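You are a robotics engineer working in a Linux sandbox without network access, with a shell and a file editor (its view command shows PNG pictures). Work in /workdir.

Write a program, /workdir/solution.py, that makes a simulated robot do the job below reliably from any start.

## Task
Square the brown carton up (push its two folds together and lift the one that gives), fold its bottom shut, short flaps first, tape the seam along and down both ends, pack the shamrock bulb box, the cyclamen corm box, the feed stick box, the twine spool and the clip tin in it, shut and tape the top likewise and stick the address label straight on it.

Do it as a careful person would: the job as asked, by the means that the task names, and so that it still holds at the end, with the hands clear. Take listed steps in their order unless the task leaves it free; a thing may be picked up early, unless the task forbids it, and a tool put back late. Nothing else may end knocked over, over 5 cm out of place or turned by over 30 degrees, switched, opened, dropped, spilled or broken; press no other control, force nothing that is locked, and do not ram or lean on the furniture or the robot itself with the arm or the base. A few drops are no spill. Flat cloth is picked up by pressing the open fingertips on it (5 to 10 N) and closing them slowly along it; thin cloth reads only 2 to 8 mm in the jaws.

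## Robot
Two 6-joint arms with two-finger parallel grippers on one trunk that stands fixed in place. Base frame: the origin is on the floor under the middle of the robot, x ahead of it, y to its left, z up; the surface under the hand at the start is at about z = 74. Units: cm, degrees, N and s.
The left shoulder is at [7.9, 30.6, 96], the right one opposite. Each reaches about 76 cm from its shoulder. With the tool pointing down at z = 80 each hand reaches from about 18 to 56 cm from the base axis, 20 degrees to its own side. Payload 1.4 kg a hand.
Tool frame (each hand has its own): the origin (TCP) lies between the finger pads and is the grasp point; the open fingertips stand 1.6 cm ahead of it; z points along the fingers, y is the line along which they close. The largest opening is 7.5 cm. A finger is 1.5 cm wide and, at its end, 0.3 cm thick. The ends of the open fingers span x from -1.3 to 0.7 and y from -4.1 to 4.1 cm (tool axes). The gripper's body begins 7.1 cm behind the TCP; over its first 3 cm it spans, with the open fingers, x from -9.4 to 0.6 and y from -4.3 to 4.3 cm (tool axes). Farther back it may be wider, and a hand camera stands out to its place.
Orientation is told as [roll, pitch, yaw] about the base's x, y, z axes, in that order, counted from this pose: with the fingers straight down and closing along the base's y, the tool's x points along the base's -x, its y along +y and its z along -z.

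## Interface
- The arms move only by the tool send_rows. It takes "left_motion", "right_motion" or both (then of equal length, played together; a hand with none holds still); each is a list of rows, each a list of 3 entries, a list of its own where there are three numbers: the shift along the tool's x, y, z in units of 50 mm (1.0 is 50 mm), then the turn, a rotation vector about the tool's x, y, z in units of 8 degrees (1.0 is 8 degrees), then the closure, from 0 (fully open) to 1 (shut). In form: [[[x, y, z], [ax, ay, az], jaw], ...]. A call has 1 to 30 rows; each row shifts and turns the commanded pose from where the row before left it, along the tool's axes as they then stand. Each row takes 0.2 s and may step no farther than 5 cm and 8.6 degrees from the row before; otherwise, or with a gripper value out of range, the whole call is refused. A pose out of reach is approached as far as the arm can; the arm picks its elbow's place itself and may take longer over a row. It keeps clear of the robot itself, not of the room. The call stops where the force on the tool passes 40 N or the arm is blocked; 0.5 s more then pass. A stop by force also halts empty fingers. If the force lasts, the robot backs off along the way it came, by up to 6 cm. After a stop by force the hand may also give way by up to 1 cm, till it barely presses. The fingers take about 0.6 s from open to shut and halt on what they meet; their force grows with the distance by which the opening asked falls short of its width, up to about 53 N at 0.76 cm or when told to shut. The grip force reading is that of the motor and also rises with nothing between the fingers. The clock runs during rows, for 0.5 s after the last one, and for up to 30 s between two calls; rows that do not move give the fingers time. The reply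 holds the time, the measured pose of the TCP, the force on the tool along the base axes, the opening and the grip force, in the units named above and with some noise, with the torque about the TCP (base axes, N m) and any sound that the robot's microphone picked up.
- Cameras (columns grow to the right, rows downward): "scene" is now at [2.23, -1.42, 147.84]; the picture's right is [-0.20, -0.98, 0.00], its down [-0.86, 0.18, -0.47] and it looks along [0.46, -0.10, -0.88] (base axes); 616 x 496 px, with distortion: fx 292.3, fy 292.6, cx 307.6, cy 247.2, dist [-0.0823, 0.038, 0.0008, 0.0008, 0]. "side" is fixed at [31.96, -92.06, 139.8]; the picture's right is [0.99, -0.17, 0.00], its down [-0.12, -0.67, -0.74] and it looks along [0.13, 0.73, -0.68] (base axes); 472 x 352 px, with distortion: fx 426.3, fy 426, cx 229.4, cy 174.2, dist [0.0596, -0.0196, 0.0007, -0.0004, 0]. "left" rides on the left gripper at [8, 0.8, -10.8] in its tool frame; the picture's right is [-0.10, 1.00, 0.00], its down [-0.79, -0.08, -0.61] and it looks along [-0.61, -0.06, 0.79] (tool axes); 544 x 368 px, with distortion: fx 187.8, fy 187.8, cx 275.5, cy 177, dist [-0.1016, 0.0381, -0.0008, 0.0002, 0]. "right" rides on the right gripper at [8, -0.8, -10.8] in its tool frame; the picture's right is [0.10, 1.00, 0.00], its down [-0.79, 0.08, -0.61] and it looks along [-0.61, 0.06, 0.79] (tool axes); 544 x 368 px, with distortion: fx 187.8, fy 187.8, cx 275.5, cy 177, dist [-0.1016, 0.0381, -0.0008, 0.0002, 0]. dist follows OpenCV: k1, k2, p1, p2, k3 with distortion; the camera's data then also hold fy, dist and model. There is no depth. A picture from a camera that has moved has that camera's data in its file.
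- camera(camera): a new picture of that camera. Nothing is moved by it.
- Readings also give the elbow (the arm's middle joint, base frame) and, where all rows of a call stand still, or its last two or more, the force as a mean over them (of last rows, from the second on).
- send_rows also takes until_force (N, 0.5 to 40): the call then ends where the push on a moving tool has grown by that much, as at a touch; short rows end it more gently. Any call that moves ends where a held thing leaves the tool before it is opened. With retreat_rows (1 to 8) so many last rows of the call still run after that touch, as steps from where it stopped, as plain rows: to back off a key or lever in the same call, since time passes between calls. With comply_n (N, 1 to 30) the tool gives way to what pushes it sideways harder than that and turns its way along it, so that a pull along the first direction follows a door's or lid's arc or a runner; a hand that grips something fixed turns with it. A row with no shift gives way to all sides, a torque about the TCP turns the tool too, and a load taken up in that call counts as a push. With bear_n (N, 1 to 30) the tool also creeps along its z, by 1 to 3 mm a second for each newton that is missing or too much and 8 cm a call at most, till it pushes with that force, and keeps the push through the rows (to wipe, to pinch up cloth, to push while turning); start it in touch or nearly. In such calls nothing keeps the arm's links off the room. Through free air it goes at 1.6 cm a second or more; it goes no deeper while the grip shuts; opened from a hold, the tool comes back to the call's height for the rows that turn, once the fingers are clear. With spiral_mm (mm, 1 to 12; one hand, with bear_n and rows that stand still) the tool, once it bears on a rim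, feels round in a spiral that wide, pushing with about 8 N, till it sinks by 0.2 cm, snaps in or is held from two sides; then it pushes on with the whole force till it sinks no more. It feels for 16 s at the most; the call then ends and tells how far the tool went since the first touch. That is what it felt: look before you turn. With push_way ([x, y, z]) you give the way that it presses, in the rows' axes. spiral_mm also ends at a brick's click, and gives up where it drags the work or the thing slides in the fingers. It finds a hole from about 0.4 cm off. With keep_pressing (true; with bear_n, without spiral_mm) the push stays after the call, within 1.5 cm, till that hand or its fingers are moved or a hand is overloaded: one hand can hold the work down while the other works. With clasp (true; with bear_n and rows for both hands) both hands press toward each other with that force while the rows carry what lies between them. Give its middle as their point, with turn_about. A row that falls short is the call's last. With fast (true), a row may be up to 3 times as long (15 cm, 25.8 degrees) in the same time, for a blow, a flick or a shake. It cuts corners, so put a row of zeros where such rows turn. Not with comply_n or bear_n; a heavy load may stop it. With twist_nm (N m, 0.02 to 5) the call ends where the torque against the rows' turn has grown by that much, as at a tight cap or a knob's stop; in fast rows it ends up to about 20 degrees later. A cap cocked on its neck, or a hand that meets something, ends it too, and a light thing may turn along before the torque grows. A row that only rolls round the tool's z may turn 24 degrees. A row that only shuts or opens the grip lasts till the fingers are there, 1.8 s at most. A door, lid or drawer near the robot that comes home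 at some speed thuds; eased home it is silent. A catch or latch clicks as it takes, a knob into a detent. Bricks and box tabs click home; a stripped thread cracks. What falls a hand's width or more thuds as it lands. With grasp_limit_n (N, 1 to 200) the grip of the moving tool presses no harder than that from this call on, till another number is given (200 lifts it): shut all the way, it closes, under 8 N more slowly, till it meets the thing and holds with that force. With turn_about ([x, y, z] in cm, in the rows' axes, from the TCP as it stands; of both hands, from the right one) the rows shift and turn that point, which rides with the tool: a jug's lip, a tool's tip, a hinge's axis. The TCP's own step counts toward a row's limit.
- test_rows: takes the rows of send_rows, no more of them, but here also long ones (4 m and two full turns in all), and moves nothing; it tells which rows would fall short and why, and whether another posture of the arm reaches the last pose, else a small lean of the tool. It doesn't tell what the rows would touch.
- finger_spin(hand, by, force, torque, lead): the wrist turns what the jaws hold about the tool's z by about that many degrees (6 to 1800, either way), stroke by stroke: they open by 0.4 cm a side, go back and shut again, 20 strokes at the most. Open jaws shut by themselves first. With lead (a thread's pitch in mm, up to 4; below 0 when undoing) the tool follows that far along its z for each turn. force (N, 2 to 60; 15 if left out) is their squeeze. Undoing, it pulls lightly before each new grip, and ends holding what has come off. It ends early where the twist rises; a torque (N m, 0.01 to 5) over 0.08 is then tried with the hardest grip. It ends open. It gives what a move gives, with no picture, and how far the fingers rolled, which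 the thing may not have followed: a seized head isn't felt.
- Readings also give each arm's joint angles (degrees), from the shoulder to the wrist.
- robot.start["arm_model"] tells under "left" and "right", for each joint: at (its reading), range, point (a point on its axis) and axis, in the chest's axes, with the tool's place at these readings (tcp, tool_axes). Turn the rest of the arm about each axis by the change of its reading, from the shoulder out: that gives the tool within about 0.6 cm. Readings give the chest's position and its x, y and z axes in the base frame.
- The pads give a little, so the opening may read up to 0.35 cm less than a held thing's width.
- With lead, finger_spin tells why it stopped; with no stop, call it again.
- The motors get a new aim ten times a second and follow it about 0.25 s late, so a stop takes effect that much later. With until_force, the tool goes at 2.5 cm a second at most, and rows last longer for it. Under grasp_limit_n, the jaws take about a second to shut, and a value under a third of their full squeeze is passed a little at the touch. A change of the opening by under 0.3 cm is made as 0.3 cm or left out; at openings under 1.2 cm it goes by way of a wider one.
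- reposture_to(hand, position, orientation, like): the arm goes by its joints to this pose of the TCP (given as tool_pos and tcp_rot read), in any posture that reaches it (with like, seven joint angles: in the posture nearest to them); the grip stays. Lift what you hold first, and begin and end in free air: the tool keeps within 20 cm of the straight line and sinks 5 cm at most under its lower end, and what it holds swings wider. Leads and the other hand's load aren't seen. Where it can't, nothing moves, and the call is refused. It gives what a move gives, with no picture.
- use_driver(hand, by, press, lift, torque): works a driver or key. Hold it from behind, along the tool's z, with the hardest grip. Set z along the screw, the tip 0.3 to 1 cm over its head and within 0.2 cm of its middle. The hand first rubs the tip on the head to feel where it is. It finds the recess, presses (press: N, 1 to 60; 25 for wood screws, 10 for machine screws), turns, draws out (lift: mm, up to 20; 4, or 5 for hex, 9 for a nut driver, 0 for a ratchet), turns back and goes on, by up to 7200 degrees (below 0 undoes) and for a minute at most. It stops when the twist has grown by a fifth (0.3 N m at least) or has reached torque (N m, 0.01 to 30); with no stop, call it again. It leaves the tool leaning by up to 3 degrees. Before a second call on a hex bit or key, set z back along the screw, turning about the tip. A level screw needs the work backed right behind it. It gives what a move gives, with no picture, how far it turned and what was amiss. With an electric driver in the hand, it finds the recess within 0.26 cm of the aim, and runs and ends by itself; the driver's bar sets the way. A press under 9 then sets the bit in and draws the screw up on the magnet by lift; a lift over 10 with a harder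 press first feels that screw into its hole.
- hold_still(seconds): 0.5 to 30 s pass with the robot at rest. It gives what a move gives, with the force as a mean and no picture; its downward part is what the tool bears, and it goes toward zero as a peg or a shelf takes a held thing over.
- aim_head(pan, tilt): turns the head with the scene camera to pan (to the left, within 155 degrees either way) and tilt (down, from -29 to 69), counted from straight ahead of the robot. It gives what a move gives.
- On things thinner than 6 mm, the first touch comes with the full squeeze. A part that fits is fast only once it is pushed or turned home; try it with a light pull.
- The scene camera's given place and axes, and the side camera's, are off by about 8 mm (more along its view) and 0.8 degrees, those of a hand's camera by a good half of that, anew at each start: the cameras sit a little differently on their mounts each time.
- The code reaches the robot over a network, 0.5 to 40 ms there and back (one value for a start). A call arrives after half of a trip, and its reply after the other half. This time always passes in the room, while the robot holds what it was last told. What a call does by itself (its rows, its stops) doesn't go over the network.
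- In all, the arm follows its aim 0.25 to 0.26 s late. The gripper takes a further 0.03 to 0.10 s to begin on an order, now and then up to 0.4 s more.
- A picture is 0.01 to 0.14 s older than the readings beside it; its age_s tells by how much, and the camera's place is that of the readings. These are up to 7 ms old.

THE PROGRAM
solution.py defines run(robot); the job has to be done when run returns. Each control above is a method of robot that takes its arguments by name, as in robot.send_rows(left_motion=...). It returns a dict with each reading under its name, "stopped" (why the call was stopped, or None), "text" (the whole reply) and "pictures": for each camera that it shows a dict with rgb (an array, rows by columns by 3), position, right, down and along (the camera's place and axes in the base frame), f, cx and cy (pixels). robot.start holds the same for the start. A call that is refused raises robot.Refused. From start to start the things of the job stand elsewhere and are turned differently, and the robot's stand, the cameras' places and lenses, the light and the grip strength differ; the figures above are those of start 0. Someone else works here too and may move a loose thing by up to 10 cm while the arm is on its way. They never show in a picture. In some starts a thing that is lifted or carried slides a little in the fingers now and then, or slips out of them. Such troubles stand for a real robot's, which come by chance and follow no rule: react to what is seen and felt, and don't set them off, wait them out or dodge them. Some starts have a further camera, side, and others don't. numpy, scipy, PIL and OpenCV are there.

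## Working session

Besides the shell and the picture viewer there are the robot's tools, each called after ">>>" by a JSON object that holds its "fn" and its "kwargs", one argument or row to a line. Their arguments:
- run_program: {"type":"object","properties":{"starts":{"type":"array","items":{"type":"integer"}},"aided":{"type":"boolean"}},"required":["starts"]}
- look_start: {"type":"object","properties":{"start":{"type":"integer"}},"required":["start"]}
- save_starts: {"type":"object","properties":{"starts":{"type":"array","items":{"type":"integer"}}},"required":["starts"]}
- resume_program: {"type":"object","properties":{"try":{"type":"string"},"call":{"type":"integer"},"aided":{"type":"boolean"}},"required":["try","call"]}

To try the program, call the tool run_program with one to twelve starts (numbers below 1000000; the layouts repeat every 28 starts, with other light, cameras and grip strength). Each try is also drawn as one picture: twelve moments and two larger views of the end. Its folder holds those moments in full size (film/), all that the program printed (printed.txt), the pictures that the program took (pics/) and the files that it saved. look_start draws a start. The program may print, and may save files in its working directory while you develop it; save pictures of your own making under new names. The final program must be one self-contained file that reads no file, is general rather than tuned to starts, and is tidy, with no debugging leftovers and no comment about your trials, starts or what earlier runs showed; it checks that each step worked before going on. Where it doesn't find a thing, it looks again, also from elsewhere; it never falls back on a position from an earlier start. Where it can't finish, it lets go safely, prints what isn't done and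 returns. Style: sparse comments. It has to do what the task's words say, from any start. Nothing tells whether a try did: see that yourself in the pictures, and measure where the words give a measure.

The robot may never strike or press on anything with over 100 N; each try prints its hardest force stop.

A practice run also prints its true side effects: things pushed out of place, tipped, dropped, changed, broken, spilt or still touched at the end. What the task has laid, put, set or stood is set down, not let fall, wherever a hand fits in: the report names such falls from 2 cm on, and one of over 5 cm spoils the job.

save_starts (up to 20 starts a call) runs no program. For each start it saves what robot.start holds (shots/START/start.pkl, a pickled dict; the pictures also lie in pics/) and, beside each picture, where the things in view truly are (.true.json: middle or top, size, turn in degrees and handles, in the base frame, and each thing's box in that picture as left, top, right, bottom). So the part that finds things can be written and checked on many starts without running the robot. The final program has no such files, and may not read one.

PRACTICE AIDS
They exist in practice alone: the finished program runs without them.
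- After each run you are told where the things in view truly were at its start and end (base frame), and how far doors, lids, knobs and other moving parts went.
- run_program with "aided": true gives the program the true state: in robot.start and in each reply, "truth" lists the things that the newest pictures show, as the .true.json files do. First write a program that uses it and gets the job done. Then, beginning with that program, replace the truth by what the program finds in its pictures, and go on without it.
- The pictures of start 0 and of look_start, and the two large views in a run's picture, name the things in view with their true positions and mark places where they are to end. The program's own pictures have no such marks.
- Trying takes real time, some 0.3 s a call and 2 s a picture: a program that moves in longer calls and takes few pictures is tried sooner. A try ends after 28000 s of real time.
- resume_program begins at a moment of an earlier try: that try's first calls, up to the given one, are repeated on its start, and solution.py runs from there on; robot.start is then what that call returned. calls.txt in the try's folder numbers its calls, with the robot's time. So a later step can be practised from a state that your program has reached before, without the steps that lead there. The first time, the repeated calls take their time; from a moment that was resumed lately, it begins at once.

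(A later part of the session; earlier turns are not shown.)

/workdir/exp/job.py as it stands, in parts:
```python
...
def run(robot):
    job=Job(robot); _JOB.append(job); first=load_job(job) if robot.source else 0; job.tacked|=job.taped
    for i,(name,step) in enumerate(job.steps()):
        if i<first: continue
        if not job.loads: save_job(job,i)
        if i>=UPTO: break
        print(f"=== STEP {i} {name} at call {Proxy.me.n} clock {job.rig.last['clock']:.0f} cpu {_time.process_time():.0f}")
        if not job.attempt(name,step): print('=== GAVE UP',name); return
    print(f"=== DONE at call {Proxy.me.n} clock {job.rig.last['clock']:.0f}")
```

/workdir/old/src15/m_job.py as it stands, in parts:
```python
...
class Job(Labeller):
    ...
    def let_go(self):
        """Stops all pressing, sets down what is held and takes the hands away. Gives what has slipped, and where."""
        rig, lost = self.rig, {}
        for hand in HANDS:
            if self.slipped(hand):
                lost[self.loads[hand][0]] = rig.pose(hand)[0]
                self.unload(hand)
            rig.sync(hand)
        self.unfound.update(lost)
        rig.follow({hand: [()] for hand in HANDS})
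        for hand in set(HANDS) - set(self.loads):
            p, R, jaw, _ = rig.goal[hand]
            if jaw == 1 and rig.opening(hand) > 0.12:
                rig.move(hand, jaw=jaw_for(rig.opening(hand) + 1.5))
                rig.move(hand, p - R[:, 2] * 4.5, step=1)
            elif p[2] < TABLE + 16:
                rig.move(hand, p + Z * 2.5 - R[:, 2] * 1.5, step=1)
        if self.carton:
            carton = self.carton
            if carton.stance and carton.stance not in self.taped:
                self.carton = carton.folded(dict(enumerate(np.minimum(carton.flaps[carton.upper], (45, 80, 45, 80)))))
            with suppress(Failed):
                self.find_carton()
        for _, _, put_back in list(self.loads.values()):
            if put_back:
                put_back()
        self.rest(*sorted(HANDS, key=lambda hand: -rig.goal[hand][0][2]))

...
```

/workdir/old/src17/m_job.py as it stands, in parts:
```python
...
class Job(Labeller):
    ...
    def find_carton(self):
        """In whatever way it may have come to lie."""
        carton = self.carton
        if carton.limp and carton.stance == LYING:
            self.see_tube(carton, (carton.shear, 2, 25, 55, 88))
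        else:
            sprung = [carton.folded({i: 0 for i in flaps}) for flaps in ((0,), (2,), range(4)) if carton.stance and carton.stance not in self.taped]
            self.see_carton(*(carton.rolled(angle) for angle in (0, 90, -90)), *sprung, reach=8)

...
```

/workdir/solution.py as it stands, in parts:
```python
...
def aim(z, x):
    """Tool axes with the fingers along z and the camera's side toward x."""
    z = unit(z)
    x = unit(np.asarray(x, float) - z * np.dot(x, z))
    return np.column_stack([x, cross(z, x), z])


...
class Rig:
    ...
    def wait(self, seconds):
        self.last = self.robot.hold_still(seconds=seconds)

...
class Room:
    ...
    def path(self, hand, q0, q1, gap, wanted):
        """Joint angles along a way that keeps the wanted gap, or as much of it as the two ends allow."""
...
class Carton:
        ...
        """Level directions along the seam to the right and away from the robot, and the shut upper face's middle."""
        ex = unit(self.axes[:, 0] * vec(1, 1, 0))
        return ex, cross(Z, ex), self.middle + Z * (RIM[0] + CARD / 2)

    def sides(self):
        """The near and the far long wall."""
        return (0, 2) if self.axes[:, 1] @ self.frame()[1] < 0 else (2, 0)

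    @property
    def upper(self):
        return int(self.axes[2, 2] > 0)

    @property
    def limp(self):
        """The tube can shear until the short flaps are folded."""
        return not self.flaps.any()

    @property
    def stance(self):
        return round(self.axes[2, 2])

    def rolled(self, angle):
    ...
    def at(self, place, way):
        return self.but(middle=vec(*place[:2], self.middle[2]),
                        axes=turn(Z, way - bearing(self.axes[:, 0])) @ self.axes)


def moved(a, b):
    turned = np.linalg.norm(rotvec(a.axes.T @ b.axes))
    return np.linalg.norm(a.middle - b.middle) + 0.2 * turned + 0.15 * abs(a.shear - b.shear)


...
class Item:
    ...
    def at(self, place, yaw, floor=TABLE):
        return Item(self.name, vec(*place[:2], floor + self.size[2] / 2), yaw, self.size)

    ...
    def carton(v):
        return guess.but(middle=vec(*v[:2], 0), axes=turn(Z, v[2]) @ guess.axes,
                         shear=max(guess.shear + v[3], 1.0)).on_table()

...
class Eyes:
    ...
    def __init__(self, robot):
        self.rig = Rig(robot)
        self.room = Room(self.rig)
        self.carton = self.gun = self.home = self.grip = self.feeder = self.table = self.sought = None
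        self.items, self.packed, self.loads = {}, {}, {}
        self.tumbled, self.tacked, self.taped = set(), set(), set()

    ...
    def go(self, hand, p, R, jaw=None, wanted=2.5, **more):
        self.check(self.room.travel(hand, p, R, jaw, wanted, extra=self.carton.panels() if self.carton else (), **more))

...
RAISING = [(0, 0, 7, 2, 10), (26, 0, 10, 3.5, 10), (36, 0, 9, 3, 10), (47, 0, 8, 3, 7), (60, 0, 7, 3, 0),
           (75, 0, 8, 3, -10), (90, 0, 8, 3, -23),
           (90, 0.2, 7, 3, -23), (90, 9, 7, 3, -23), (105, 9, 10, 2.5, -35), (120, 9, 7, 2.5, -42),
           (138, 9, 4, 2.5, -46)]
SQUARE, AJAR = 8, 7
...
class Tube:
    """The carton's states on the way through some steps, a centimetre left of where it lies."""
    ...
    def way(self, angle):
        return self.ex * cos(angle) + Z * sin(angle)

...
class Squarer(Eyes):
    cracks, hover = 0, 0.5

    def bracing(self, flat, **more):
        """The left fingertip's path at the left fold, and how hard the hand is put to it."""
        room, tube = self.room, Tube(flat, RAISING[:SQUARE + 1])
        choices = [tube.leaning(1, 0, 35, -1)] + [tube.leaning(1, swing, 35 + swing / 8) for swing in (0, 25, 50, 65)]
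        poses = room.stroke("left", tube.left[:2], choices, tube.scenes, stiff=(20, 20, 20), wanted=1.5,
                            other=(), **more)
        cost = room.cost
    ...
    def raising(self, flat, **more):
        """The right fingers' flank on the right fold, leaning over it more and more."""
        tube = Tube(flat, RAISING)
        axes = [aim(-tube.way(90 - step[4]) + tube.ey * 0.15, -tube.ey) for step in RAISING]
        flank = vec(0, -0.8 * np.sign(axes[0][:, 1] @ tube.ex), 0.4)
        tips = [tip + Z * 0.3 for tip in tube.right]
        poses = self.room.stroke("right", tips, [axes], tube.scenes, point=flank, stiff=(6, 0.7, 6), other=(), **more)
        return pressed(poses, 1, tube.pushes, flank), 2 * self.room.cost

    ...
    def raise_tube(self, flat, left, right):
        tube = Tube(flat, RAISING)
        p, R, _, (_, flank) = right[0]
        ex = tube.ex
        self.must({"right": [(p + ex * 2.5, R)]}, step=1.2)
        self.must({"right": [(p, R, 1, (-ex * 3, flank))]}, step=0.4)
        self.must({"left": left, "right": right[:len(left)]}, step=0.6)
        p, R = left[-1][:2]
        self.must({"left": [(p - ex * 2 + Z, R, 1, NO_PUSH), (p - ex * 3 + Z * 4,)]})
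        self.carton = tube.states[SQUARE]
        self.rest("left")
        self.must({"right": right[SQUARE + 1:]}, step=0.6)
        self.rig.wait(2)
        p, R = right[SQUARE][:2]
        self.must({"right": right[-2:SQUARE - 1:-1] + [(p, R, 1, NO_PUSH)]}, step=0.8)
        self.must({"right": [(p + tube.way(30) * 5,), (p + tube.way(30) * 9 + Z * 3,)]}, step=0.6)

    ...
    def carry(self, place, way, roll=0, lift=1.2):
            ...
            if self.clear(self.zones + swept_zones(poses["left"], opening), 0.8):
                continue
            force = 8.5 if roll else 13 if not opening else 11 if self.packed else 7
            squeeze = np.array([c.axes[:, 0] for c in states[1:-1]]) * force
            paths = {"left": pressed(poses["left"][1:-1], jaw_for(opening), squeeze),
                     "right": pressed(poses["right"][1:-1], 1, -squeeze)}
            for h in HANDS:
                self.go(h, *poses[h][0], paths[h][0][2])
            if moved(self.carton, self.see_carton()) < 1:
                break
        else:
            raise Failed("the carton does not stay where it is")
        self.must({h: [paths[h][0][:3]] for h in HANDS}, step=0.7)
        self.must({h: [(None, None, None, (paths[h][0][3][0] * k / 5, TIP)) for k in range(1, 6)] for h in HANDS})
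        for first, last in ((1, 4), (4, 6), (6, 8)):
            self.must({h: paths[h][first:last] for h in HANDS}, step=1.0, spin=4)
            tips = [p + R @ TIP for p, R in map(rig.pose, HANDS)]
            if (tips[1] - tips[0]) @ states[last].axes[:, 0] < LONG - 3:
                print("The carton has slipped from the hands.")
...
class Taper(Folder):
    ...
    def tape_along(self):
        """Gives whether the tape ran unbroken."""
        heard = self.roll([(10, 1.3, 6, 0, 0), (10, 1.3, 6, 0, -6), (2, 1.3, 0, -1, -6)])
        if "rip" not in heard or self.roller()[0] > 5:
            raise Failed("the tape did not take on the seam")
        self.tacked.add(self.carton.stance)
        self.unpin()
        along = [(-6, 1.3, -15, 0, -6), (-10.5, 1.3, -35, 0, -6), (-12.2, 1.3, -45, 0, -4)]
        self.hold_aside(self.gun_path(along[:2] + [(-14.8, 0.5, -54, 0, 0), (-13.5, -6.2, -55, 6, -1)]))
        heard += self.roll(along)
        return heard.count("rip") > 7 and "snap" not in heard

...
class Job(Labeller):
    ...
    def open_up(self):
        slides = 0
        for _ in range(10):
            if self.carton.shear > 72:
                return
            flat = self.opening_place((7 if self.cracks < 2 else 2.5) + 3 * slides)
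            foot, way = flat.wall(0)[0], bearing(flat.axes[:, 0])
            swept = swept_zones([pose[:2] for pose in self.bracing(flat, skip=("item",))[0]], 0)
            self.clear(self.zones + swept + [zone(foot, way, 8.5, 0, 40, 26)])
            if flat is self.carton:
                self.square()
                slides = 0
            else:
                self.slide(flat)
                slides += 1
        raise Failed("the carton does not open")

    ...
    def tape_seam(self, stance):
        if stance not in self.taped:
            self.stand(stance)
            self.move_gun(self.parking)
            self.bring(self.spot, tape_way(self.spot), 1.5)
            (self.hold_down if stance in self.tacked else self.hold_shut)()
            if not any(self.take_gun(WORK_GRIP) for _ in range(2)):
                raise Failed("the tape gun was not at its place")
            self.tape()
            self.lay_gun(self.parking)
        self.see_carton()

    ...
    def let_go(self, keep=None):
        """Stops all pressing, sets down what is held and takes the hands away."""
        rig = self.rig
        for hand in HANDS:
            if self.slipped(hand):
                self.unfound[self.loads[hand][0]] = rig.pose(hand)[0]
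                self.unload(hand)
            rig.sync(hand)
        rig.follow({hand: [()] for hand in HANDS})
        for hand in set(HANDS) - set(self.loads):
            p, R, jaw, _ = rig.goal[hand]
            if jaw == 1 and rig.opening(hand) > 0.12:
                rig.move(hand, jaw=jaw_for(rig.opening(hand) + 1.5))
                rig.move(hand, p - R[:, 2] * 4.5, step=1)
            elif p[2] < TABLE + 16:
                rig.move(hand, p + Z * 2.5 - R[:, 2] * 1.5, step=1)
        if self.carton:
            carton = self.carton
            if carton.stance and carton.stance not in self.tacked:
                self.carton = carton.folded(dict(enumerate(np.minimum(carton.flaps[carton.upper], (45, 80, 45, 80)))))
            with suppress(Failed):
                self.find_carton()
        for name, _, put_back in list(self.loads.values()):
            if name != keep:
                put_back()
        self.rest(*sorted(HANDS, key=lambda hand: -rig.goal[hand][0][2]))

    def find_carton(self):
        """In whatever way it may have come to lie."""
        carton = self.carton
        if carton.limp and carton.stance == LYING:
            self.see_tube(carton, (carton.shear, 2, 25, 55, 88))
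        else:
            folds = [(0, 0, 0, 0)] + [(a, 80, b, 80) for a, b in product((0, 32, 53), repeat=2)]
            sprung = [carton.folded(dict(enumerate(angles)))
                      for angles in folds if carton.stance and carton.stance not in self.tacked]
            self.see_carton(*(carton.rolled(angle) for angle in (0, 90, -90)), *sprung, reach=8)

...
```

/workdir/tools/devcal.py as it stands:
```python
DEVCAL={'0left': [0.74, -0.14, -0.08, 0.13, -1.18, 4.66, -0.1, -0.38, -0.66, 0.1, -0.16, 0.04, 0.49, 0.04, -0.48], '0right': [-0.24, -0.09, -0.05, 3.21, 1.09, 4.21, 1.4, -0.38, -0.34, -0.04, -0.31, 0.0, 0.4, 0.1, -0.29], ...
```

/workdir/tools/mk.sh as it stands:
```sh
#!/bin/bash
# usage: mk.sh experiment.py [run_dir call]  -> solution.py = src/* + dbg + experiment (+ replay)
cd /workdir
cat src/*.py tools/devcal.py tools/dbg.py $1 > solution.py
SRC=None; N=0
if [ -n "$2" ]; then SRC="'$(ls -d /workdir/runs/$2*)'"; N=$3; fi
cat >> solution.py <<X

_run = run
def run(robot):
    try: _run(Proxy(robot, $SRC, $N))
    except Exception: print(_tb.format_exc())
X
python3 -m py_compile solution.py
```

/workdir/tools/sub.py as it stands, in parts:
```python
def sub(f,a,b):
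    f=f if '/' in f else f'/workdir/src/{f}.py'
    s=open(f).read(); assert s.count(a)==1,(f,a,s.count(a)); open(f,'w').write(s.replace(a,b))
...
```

```bash
cd /workdir; cat tools/sub.py; cat > /tmp/e.py <<'E'
import sys; sys.path.insert(0,'tools'); from sub import *
sub('e_things','''    @property
    def stance(self):''','''    @property
    def shut(self):
        return self.flaps[self.upper].min() >= 90

    @property
    def stance(self):''')
sub('g_eyes','self.tumbled, self.tacked, self.taped = set(), set(), set()','self.tumbled, self.taped = set(), set()')
sub('j_tape','''        self.tacked.add(self.carton.stance)
''','')
sub('m_job','(self.hold_down if stance in self.tacked else self.hold_shut)()','(self.hold_down if self.carton.shut else self.hold_shut)()')
sub('m_job','''            if carton.stance and carton.stance not in self.tacked:''','''            if carton.stance and carton.stance not in self.taped:''')
sub('m_job','''            folds = [(0, 0, 0, 0)] + [''','''            folds = [(0, 0, 0, 0), (90, 90, 90, 90)] + [''')
sub('m_job','''carton.stance not in self.tacked]''','''carton.stance not in self.taped]''')
sub('m_job','''            if self.carton.shear > 72:''','''            if self.carton.shear > 89 - 6 * self.overfolds:''')
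sub('h_square','''(120, 9, 7, 2.5, -42),
           (138, 9, 4, 2.5, -46)]''','''(120, 9, 7, 2.5, -42)]''')
sub('h_square','''    cracks, hover = 0, 0.5''','''    cracks, overfolds, hover = 0, 0, 0.5''')
sub('h_square','''leaning over it more and more."""
        tube = Tube(flat, RAISING)
        axes = [aim(-tube.way(90 - step[4]) + tube.ey * 0.15, -tube.ey) for step in RAISING]''','''leaning over it more and more, and farther with each go."""
        steps = RAISING + [(139 + 4 * self.overfolds, 9, 4, 2.5, -46)]
        tube = Tube(flat, steps)
        axes = [aim(-tube.way(90 - step[4]) + tube.ey * 0.15, -tube.ey) for step in steps]''')
sub('h_square','''        self.rig.wait(2)
''','''        self.rig.wait(2)
        self.overfolds += 1
''')
sub('h_square','''            if moved(self.carton,
                     self.carton.at(place, way)) < within + slack and abs(self.carton.shear - 90) < 4 + slack:
                return''','''            square = abs(self.carton.shear - 90) < 4 + slack * (1 if self.carton.stance else 5)
            if square and moved(self.carton, self.carton.at(place, way)) < within + slack:
                return''')
E
python3 /tmp/e.py; sed -i 's/; job.tacked|=job.taped//' exp/job.py; cat tools/mkm.sh | head -20; tools/mk.sh exp/job.py; sed -i 's/^UPTO=99/UPTO=5/' solution.py; grep -c UPTO=5 solution.py
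```

```text
def sub(f,a,b):
    f=f if '/' in f else f'/workdir/src/{f}.py'
    s=open(f).read(); assert s.count(a)==1,(f,a,s.count(a)); open(f,'w').write(s.replace(a,b))
def cut(f,a,b,new):
    f=f if '/' in f else f'/workdir/src/{f}.py'
    s=open(f).read(); i=s.index(a); j=s.index(b,i) if b else len(s); open(f,'w').write(s[:i]+new+s[j:])
#!/bin/bash
# usage: mkm.sh UPTO run:call ...  -> solution.py that resumes whichever of these matches robot.start
cd /workdir
U=$1; shift
cat src/*.py tools/devcal.py tools/dbg.py exp/job.py > solution.py
L=$(for a in "$@"; do echo -n "('/workdir/runs/${a%:*}',${a#*:}),"; done)
cat >> solution.py <<X

UPTO=$U
_run = run
def run(robot):
    def miss(c):
        with open(c[0]+'/rec.pkl','rb') as f:
            for _ in range(c[1]+1):
                r=_pk.load(f)
        r,s=r[2],robot.start
        if r['pictures']:
            k=list(r['pictures'])[0]
            return np.abs(cv2.imdecode(r['pictures'][k]['rgb'],1)/1.-s['pictures'][k]['rgb']).mean() if k in s.get('pictures',{}) else 1e3
        return sum(np.abs(np.array(r[h+'_tool_pos'])-s.get(h+'_tool_pos',0)).sum() for h in HANDS)*5
1
```

```bash
cd /workdir; tools/mk.sh exp/job.py
```

```text
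(no output)
```

>>> {"fn": "run_program", "kwargs": {
  "starts": [149,155,168,169,170,171,172,173,174,175,177,179],
  "aided": true
}}

```text
start 149: the program ran to its end; ended at 1502 s after 582 calls; force stops 0; side effects: none; picture: runs/122_start149/film.png
truly, at the start (base frame, cm): brown carton middle [37.0, -19.0, 74.2], turned -73.0 degrees; shamrock bulb box middle [37.9, 1.1, 76.0], turned 152.0 degrees; brown carton inside top [32.7, -20.3, 82.8], turned -73.0 degrees; cyclamen corm box middle [30.2, 27.9, 76.0], turned -170.0 degrees; feed stick box middle [41.3, 13.0, 75.2], turned 34.0 degrees; twine spool middle [52.2, 25.0, 75.9], turned -69.0 degrees; clip tin middle [62.5, 21.8, 75.5], turned 86.0 degrees; address label middle [53.4, 9.4, 81.5], turned -98.0 degrees; brown carton left wall middle [36.0, -15.7, 74.9], turned to 2.0 degrees (shut 90.0, open 0.0); brown carton left bottom flap middle [27.4, -18.2, 74.9], turned to 0.0 degrees (shut 90.0, open 0.0); brown carton front bottom flap middle [28.0, -21.7, 74.2], turned to 0.0 degrees (shut 90.0, open 0.0); brown carton left top flap middle [44.6, -13.1, 74.9], turned to 0.0 degrees (shut 90.0, open 0.0); brown carton front top flap middle [46.0, -16.4, 74.2], turned to 0.0 degrees (shut 90.0, open 0.0); brown carton back wall middle [41.8, -35.3, 75.2], turned to 178.0 degrees (shut 90.0, open 0.0); brown carton back bottom flap middle [32.8, -38.0, 75.2], turned to 0.0 degrees (shut 90.0, open 0.0); brown carton back top flap middle [50.8, -32.7, 75.2], turned to 0.0 degrees (shut 90.0, open 0.0)
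truly, at the end (base frame, cm): brown carton middle [49.9, -12.1, 79.2], turned -50.0 degrees; shamrock bulb box middle [50.1, -19.6, 76.7], turned 130.0 degrees; brown carton inside top [43.3, -17.7, 74.8], turned -50.0 degrees; cyclamen corm box middle [45.6, -24.2, 76.7], turned -49.0 degrees; feed stick box middle [42.3, -10.3, 75.9], turned 133.0 degrees; twine spool middle [41.3, -18.1, 76.2], turned 42.0 degrees; clip tin middle [37.0, -13.9, 76.2], turned 97.0 degrees; address label middle [39.3, -19.2, 84.5], turned -139.0 degrees; spider plantlet middle [44.9, 63.3, 79.8], turned 90.0 degrees; spider plantlet middle [51.9, 63.3, 79.8], turned 90.0 degrees; red tape gun middle [50.3, -55.8, 76.9], turned -11.0 degrees; brown carton back wall middle [36.7, -23.4, 79.2], turned to 90.2 degrees (shut 90.0, open 0.0); brown carton back top flap middle [40.0, -20.6, 84.3], turned to 90.1 degrees (shut 90.0, open 0.0); brown carton right top flap middle [48.4, -23.7, 83.9], turned to 89.8 degrees (shut 90.0, open 0.0); cuttings block middle [55.5, 63.5, 76.1], turned -90.0 degrees; purple cutting middle [59.0, 63.8, 79.8], turned 90.0 degrees
truly, parts that move: brown carton left wall turns from 90 (shut) to 0 (open) degrees: 2 at the start, 2 to 135 on the way, 89.8 at the end; brown carton left bottom flap turns from 90 (shut) to 0 (open) degrees: 0 at the start, 0 to 128.2 on the way, 89.7 at the end; brown carton front bottom flap turns from 90 (shut) to 0 (open) degrees: 0 at the start, -0.9 to 90.3 on the way, 90 at the end; brown carton left top flap turns from 90 (shut) to 0 (open) degrees: 0 at the start, 0 to 125.4 on the way, 89.8 at the end; brown carton front top flap turns from 90 (shut) to 0 (open) degrees: 0 at the start, 0 to 90.3 on the way,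 89.2 at the end; brown carton back wall turns from 90 (shut) to 0 (open) degrees: 178 at the start, 45 to 178 on the way, 90.2 at the end; brown carton back bottom flap turns from 90 (shut) to 0 (open) degrees: 0 at the start, 0 to 90.3 on the way, 90 at the end; brown carton back top flap turns from 90 (shut) to 0 (open) degrees: 0 at the start, -1.6 to 90.3 on the way, 90.1 at the end

start 155: the program ran to its end; ended at 1473 s after 564 calls; force stops 0; side effects: none; picture: runs/122_start155/film.png
truly, at the start (base frame, cm): shamrock bulb box middle [37.4, 8.5, 76.0], turned 97.0 degrees; brown carton inside top [48.2, -12.6, 82.8], turned -112.0 degrees; cyclamen corm box middle [58.7, 29.8, 76.0], turned -146.0 degrees; feed stick box middle [40.0, 29.7, 75.2], turned -144.0 degrees; twine spool middle [67.3, 21.8, 75.9], turned 0.0 degrees; clip tin middle [46.2, 15.7, 75.5], turned 58.0 degrees; address label middle [58.3, 9.4, 81.5], turned -90.0 degrees; brown carton back bottom flap middle [37.2, -26.5, 75.2], turned to 0.0 degrees (shut 90.0, open 0.0); brown carton front bottom flap middle [43.6, -10.7, 74.2], turned to 0.0 degrees (shut 90.0, open 0.0); brown carton left bottom flap middle [45.3, -7.6, 74.9], turned to 0.0 degrees (shut 90.0, open 0.0); brown carton right bottom flap middle [36.3, -29.9, 74.5], turned to -0.0 degrees (shut 90.0, open 0.0); brown carton back wall middle [45.9, -30.0, 75.2], turned to 178.0 degrees (shut 90.0, open 0.0); brown carton left wall middle [53.6, -11.0, 74.9], turned to 2.0 degrees (shut 90.0, open 0.0); brown carton right wall middle [44.6, -33.2, 74.5], turned to 2.0 degrees (shut 90.0, open 0.0); brown carton back top flap middle [54.6, -33.5, 75.2], turned to 0.0 degrees (shut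 90.0, open 0.0); brown carton front top flap middle [61.0, -17.7, 74.2], turned to 0.0 degrees (shut 90.0, open 0.0)
truly, at the end (base frame, cm): brown carton middle [50.0, -12.2, 79.2], turned -43.0 degrees; brown carton inside top [44.1, -18.5, 74.8], turned -43.0 degrees; cyclamen corm box middle [47.0, -24.6, 76.7], turned 139.0 degrees; feed stick box middle [42.2, -11.4, 75.9], turned -41.0 degrees; twine spool middle [42.3, -19.4, 76.2], turned 56.0 degrees; clip tin middle [37.4, -15.5, 76.2], turned 179.0 degrees; address label middle [40.7, -21.1, 84.5], turned -132.0 degrees; brown carton back wall middle [38.2, -24.9, 79.2], turned to 90.2 degrees (shut 90.0, open 0.0); brown carton back top flap middle [41.1, -21.8, 84.3], turned to 90.2 degrees (shut 90.0, open 0.0); spider plantlet middle [49.8, 68.3, 79.8], turned 90.0 degrees; red tape gun middle [52.5, -53.6, 76.9], turned 17.0 degrees; brown carton right top flap middle [49.8, -24.0, 83.9], turned to 90.0 degrees (shut 90.0, open 0.0); spider plantlet middle [56.8, 68.3, 79.8], turned 90.0 degrees; brown carton right wall middle [53.0, -26.9, 79.2], turned to 89.8 degrees (shut 90.0, open 0.0); brown carton back bottom flap middle [41.1, -21.8, 74.2], turned to 90.0 degrees (shut 90.0, open 0.0)
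truly, parts that move: brown carton back bottom flap turns from 90 (shut) to 0 (open) degrees: 0 at the start, 0 to 90.3 on the way, 90 at the end; brown carton front bottom flap turns from 90 (shut) to 0 (open) degrees: 0 at the start, -0.3 to 90.3 on the way, 90 at the end; brown carton left bottom flap turns from 90 (shut) to 0 (open) degrees: 0 at the start, 0 to 135.2 on the way, 89.7 at the end; brown carton right bottom flap turns from 90 (shut) to 0 (open) degrees: -0 at the start, -0 to 131.2 on the way, 89.7 at the end; brown carton back wall turns from 90 (shut) to 0 (open) degrees: 178 at the start, 45 to 178 on the way, 90.2 at the end; brown carton left wall turns from 90 (shut) to 0 (open) degrees: 2 at the start, 2 to 111.8 on the way, 89.8 at the end; brown carton right wall turns from 90 (shut) to 0 (open) degrees: 2 at the start, 2 to 135 on the way, 89.8 at the end; brown carton back top flap turns from 90 (shut) to 0 (open) degrees: 0 at the start, -0.9 to 90.3 on the way, 90.2 at the end

start 168: the program ran to its end; ended at 1336 s after 530 calls; force stops 0; side effects: none; picture: runs/122_start168/film.png
truly, at the start (base frame, cm): brown carton middle [42.2, -27.3, 74.2], turned -89.0 degrees; shamrock bulb box middle [46.5, 17.8, 76.0], turned -52.0 degrees; brown carton inside top [37.8, -27.4, 82.8], turned -89.0 degrees; cyclamen corm box middle [48.0, -6.2, 76.0], turned 93.0 degrees; feed stick box middle [40.2, 1.1, 75.2], turned 100.0 degrees; twine spool middle [35.6, -8.7, 75.9], turned -150.0 degrees; clip tin middle [49.7, 4.9, 75.5], turned -59.0 degrees; address label middle [63.3, -5.1, 81.5], turned -101.0 degrees; brown carton left bottom flap middle [33.2, -24.0, 74.9], turned to 0.0 degrees (shut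 90.0, open 0.0); brown carton front bottom flap middle [32.8, -27.5, 74.2], turned to 0.0 degrees (shut 90.0, open 0.0); brown carton left wall middle [42.1, -23.8, 74.9], turned to 2.0 degrees (shut 90.0, open 0.0); brown carton back bottom flap middle [33.1, -44.5, 75.2], turned to 0.0 degrees (shut 90.0, open 0.0); spider plantlet middle [49.9, 53.3, 79.8], turned 90.0 degrees; brown carton left top flap middle [51.1, -23.7, 74.9], turned to 0.0 degrees (shut 90.0, open 0.0); brown carton front top flap middle [51.6, -27.2, 74.2], turned to 0.0 degrees (shut 90.0, open 0.0); brown carton back wall middle [42.5, -44.3, 75.2], turned to 178.0 degrees (shut 90.0, open 0.0)
truly, at the end (base frame, cm): brown carton middle [49.6, -12.2, 79.2], turned -43.0 degrees; shamrock bulb box middle [50.6, -20.0, 76.7], turned -44.0 degrees; brown carton inside top [43.7, -18.6, 74.8], turned -43.0 degrees; feed stick box middle [41.3, -11.6, 75.9], turned 151.0 degrees; twine spool middle [37.0, -15.4, 76.6], turned 175.0 degrees; clip tin middle [42.6, -19.6, 75.8], turned 63.0 degrees; address label middle [40.3, -21.0, 84.5], turned -132.0 degrees; spider plantlet middle [49.9, 53.3, 79.8], turned 90.0 degrees; brown carton back wall middle [37.8, -25.0, 79.2], turned to 90.2 degrees (shut 90.0, open 0.0); brown carton back top flap middle [40.7, -21.8, 84.3], turned to 90.2 degrees (shut 90.0, open 0.0); spider plantlet middle [56.9, 53.3, 79.8], turned 90.0 degrees; blue vial middle [51.5, 64.0, 78.1], turned 90.0 degrees; brown carton right top flap middle [49.4, -24.0, 83.9], turned to 90.0 degrees (shut 90.0, open 0.0); blue vial middle [57.5, 64.0, 78.1], turned 90.0 degrees; cuttings block middle [60.5, 53.5, 76.1], turned -90.0 degrees; brown carton right wall middle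 [52.6, -26.9, 79.2], turned to 89.8 degrees (shut 90.0, open 0.0)
truly, parts that move: brown carton left bottom flap turns from 90 (shut) to 0 (open) degrees: 0 at the start, 0 to 132.6 on the way, 89.7 at the end; brown carton front bottom flap turns from 90 (shut) to 0 (open) degrees: 0 at the start, -0.8 to 90.3 on the way, 90 at the end; brown carton left wall turns from 90 (shut) to 0 (open) degrees: 2 at the start, 2 to 135 on the way, 89.8 at the end; brown carton back bottom flap turns from 90 (shut) to 0 (open) degrees: 0 at the start, 0 to 90.3 on the way, 90 at the end; brown carton left top flap turns from 90 (shut) to 0 (open) degrees: 0 at the start, 0 to 127.8 on the way, 90 at the end; brown carton front top flap turns from 90 (shut) to 0 (open) degrees: 0 at the start, 0 to 90.3 on the way, 90.2 at the end; brown carton back wall turns from 90 (shut) to 0 (open) degrees: 178 at the start, 45 to 178 on the way, 90.2 at the end; brown carton back top flap turns from 90 (shut) to 0 (open) degrees: 0 at the start, -1.7 to 90.3 on the way, 90.2 at the end

start 169: the program ran to its end; ended at 1644 s after 634 calls; force stops 1, the hardest at 40 N; side effects: none; picture: runs/122_start169/film.png
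truly, at the start (base frame, cm): shamrock bulb box middle [29.9, 14.8, 76.0], turned 151.0 degrees; brown carton inside top [42.0, -8.8, 82.8], turned -107.0 degrees; cyclamen corm box middle [41.7, 11.7, 76.0], turned -35.0 degrees; feed stick box middle [41.3, 38.5, 75.2], turned 9.0 degrees; twine spool middle [73.2, 20.1, 75.9], turned -72.0 degrees; clip tin middle [42.0, 26.1, 75.5], turned -90.0 degrees; address label middle [54.6, 17.4, 81.5], turned -67.0 degrees; brown carton front bottom flap middle [37.3, -7.3, 74.2], turned to 0.0 degrees (shut 90.0, open 0.0); brown carton left bottom flap middle [38.7, -4.0, 74.9], turned to 0.0 degrees (shut 90.0, open 0.0); brown carton back bottom flap middle [32.2, -23.5, 75.2], turned to 0.0 degrees (shut 90.0, open 0.0); brown carton left wall middle [47.3, -6.7, 74.9], turned to 2.0 degrees (shut 90.0, open 0.0); brown carton right bottom flap middle [31.5, -27.0, 74.5], turned to -0.0 degrees (shut 90.0, open 0.0); brown carton back wall middle [41.1, -26.3, 75.2], turned to 178.0 degrees (shut 90.0, open 0.0); label feeder middle [57.0, 18.4, 77.7], turned -67.0 degrees; brown carton right wall middle [40.1, -29.7, 74.5], turned to 2.0 degrees (shut 90.0, open 0.0); brown carton left top flap middle [55.9, -9.4, 74.9], turned to 0.0 degrees (shut 90.0, open 0.0)
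truly, at the end (base frame, cm): brown carton middle [48.6, -12.6, 79.2], turned -45.0 degrees; shamrock bulb box middle [49.3, -20.3, 76.7], turned 137.0 degrees; brown carton inside top [42.5, -18.8, 74.8], turned -45.0 degrees; cyclamen corm box middle [45.0, -24.8, 76.7], turned -40.0 degrees; feed stick box middle [40.8, -11.6, 75.9], turned 135.0 degrees; twine spool middle [40.7, -19.7, 76.7], turned -45.0 degrees; clip tin middle [35.8, -15.6, 76.2], turned -40.0 degrees; address label middle [39.3, -21.3, 84.5], turned -134.0 degrees; brown carton back wall middle [36.4, -25.0, 79.2], turned to 90.2 degrees (shut 90.0, open 0.0); brown carton back top flap middle [39.4, -21.9, 84.3], turned to 90.2 degrees (shut 90.0, open 0.0); spider plantlet middle [44.8, 73.3, 79.8], turned 90.0 degrees; brown carton right top flap middle [48.0, -24.4, 83.9], turned to 90.0 degrees (shut 90.0, open 0.0); red tape gun middle [53.4, -47.3, 76.9], turned -4.0 degrees; brown carton right wall middle [51.1, -27.4, 79.2], turned to 89.8 degrees (shut 90.0, open 0.0); brown carton back bottom flap middle [39.4, -21.9, 74.2], turned to 90.0 degrees (shut 90.0, open 0.0); spider plantlet middle [51.8, 73.3, 79.8], turned 90.0 degrees
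truly, parts that move: brown carton front bottom flap turns from 90 (shut) to 0 (open) degrees: 0 at the start, -0.3 to 90.3 on the way, 90 at the end; brown carton left bottom flap turns from 90 (shut) to 0 (open) degrees: 0 at the start, 0 to 129.2 on the way, 89.7 at the end; brown carton back bottom flap turns from 90 (shut) to 0 (open) degrees: 0 at the start, 0 to 90.3 on the way, 90 at the end; brown carton left wall turns from 90 (shut) to 0 (open) degrees: 2 at the start, 2 to 109.9 on the way, 89.8 at the end; brown carton right bottom flap turns from 90 (shut) to 0 (open) degrees: -0 at the start, -0 to 129.4 on the way, 89.7 at the end; brown carton back wall turns from 90 (shut) to 0 (open) degrees: 178 at the start, 45 to 178 on the way, 90.2 at the end; brown carton right wall turns from 90 (shut) to 0 (open) degrees: 2 at the start, 2 to 135 on the way, 89.8 at the end; brown carton left top flap turns from 90 (shut) to 0 (open) degrees: 0 at the start, 0 to 127.4 on the way, 90 at the end

start 170: the program ran to its end; ended at 1445 s after 566 calls; force stops 0; side effects: none; picture: runs/122_start170/film.png
truly, at the start (base frame, cm): brown carton middle [52.1, -22.2, 74.2], turned -97.0 degrees; shamrock bulb box middle [59.7, 20.5, 76.0], turned 99.0 degrees; brown carton inside top [47.6, -21.7, 82.8], turned -97.0 degrees; cyclamen corm box middle [48.9, 2.1, 76.0], turned -167.0 degrees; feed stick box middle [55.7, 10.1, 75.2], turned -175.0 degrees; twine spool middle [55.4, -5.6, 75.9], turned -93.0 degrees; clip tin middle [71.7, 20.4, 75.5], turned -76.0 degrees; address label middle [67.8, -2.4, 81.5], turned -113.0 degrees; brown carton front bottom flap middle [42.7, -21.2, 74.2], turned to 0.0 degrees (shut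 90.0, open 0.0); brown carton left bottom flap middle [43.5, -17.7, 74.9], turned to 0.0 degrees (shut 90.0, open 0.0); brown carton back bottom flap middle [40.8, -38.0, 75.2], turned to 0.0 degrees (shut 90.0, open 0.0); brown carton left wall middle [52.5, -18.8, 74.9], turned to 2.0 degrees (shut 90.0, open 0.0); brown carton back wall middle [50.1, -39.1, 75.2], turned to 178.0 degrees (shut 90.0, open 0.0); brown carton left top flap middle [61.4, -19.8, 74.9], turned to 0.0 degrees (shut 90.0, open 0.0); brown carton front top flap middle [61.4, -23.3, 74.2], turned to 0.0 degrees (shut 90.0, open 0.0); brown carton back top flap middle [59.4, -40.2, 75.2], turned to 0.0 degrees (shut 90.0, open 0.0)
truly, at the end (base frame, cm): brown carton middle [49.6, -12.2, 79.2], turned -40.0 degrees; shamrock bulb box middle [51.0, -19.9, 76.7], turned 141.0 degrees; brown carton inside top [44.0, -18.8, 74.8], turned -40.0 degrees; cyclamen corm box middle [46.9, -24.8, 76.7], turned 142.0 degrees; feed stick box middle [42.9, -10.5, 75.9], turned -29.0 degrees; twine spool middle [38.1, -15.4, 76.6], turned -14.0 degrees; clip tin middle [43.1, -18.8, 75.8], turned -81.0 degrees; address label middle [40.9, -21.3, 84.5], turned -129.0 degrees; brown carton back wall middle [38.4, -25.4, 79.2], turned to 90.1 degrees (shut 90.0, open 0.0); spider plantlet middle [54.9, 58.3, 79.8], turned 90.0 degrees; brown carton back top flap middle [41.2, -22.1, 84.3], turned to 90.1 degrees (shut 90.0, open 0.0); brown carton right top flap middle [50.0, -23.9, 83.9], turned to 89.8 degrees (shut 90.0, open 0.0); spider plantlet middle [61.9, 58.3, 79.8], turned 90.0 degrees; brown carton back bottom flap middle [41.2, -22.1, 74.2], turned to 90.0 degrees (shut 90.0, open 0.0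); brown carton left top flap middle [38.0, -13.7, 83.9], turned to 89.8 degrees (shut 90.0, open 0.0)
truly, parts that move: brown carton front bottom flap turns from 90 (shut) to 0 (open) degrees: 0 at the start, -1.4 to 90.3 on the way, 90 at the end; brown carton left bottom flap turns from 90 (shut) to 0 (open) degrees: 0 at the start, 0 to 129.6 on the way, 89.7 at the end; brown carton back bottom flap turns from 90 (shut) to 0 (open) degrees: 0 at the start, 0 to 90.3 on the way, 90 at the end; brown carton left wall turns from 90 (shut) to 0 (open) degrees: 2 at the start, 2 to 135 on the way, 89.9 at the end; brown carton back wall turns from 90 (shut) to 0 (open) degrees: 178 at the start, 45 to 178 on the way, 90.1 at the end; brown carton left top flap turns from 90 (shut) to 0 (open) degrees: 0 at the start, 0 to 127.8 on the way, 89.8 at the end; brown carton front top flap turns from 90 (shut) to 0 (open) degrees: 0 at the start, -1.7 to 90.3 on the way, 89.9 at the end; brown carton back top flap turns from 90 (shut) to 0 (open) degrees: 0 at the start, -1.5 to 90.3 on the way, 90.1 at the end

start 171: the program ran to its end; ended at 1411 s after 602 calls; force stops 0; side effects: none; picture: runs/122_start171/film.png
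truly, at the start (base frame, cm): shamrock bulb box middle [60.2, 28.1, 76.0], turned 102.0 degrees; brown carton inside top [47.2, -16.4, 82.8], turned -88.0 degrees; cyclamen corm box middle [46.9, 2.3, 76.0], turned 136.0 degrees; feed stick box middle [53.0, 13.8, 75.2], turned 5.0 degrees; twine spool middle [51.3, 21.6, 75.9], turned -7.0 degrees; clip tin middle [69.1, 16.1, 75.5], turned -35.0 degrees; address label middle [64.7, 3.5, 81.5], turned -85.0 degrees; brown carton front bottom flap middle [42.3, -16.6, 74.2], turned to 0.0 degrees (shut 90.0, open 0.0); brown carton left bottom flap middle [42.6, -13.1, 74.9], turned to 0.0 degrees (shut 90.0, open 0.0); brown carton back bottom flap middle [43.0, -33.6, 75.2], turned to 0.0 degrees (shut 90.0, open 0.0); brown carton left wall middle [51.6, -12.8, 74.9], turned to 2.0 degrees (shut 90.0, open 0.0); brown carton back wall middle [52.4, -33.2, 75.2], turned to 178.0 degrees (shut 90.0, open 0.0); brown carton left top flap middle [60.5, -12.4, 74.9], turned to 0.0 degrees (shut 90.0, open 0.0); brown carton front top flap middle [61.1, -15.9, 74.2], turned to 0.0 degrees (shut 90.0, open 0.0); brown carton back top flap middle [61.7, -32.9, 75.2], turned to 0.0 degrees (shut 90.0, open 0.0); spider plantlet middle [54.9, 63.3, 79.8], turned 90.0 degrees
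truly, at the end (base frame, cm): brown carton middle [50.4, -12.3, 79.2], turned -41.0 degrees; shamrock bulb box middle [51.0, -19.4, 76.7], turned -38.0 degrees; brown carton inside top [44.7, -18.8, 74.8], turned -41.0 degrees; cyclamen corm box middle [47.8, -24.6, 76.7], turned 141.0 degrees; feed stick box middle [41.9, -10.9, 75.9], turned 136.0 degrees; twine spool middle [43.0, -19.5, 76.2], turned 131.0 degrees; clip tin middle [38.0, -15.8, 76.2], turned 23.0 degrees; address label middle [42.4, -20.1, 84.5], turned -112.0 degrees; red tape gun middle [49.1, -61.2, 76.9], turned -105.0 degrees; brown carton back wall middle [38.9, -25.4, 79.2], turned to 89.9 degrees (shut 90.0, open 0.0); brown carton back top flap middle [41.8, -22.1, 84.3], turned to 90.2 degrees (shut 90.0, open 0.0); spider plantlet middle [54.9, 63.3, 79.8], turned 90.0 degrees; brown carton right top flap middle [50.6, -24.0, 83.9], turned to 90.0 degrees (shut 90.0, open 0.0)
truly, parts that move: brown carton front bottom flap turns from 90 (shut) to 0 (open) degrees: 0 at the start, -0.3 to 90.3 on the way, 90 at the end; brown carton left bottom flap turns from 90 (shut) to 0 (open) degrees: 0 at the start, 0 to 129.6 on the way, 89.7 at the end; brown carton back bottom flap turns from 90 (shut) to 0 (open) degrees: 0 at the start, 0 to 90.3 on the way, 90 at the end; brown carton left wall turns from 90 (shut) to 0 (open) degrees: 2 at the start, 2 to 135 on the way, 90.1 at the end; brown carton back wall turns from 90 (shut) to 0 (open) degrees: 178 at the start, 45 to 178 on the way, 89.9 at the end; brown carton left top flap turns from 90 (shut) to 0 (open) degrees: 0 at the start, 0 to 126.6 on the way, 90 at the end; brown carton front top flap turns from 90 (shut) to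 0 (open) degrees: 0 at the start, 0 to 90.3 on the way, 90.3 at the end; brown carton back top flap turns from 90 (shut) to 0 (open) degrees: 0 at the start, -0.7 to 90.3 on the way, 90.2 at the end

start 172: the program ran to its end; ended at 1336 s after 525 calls; force stops 0; side effects: none; picture: runs/122_start172/film.png
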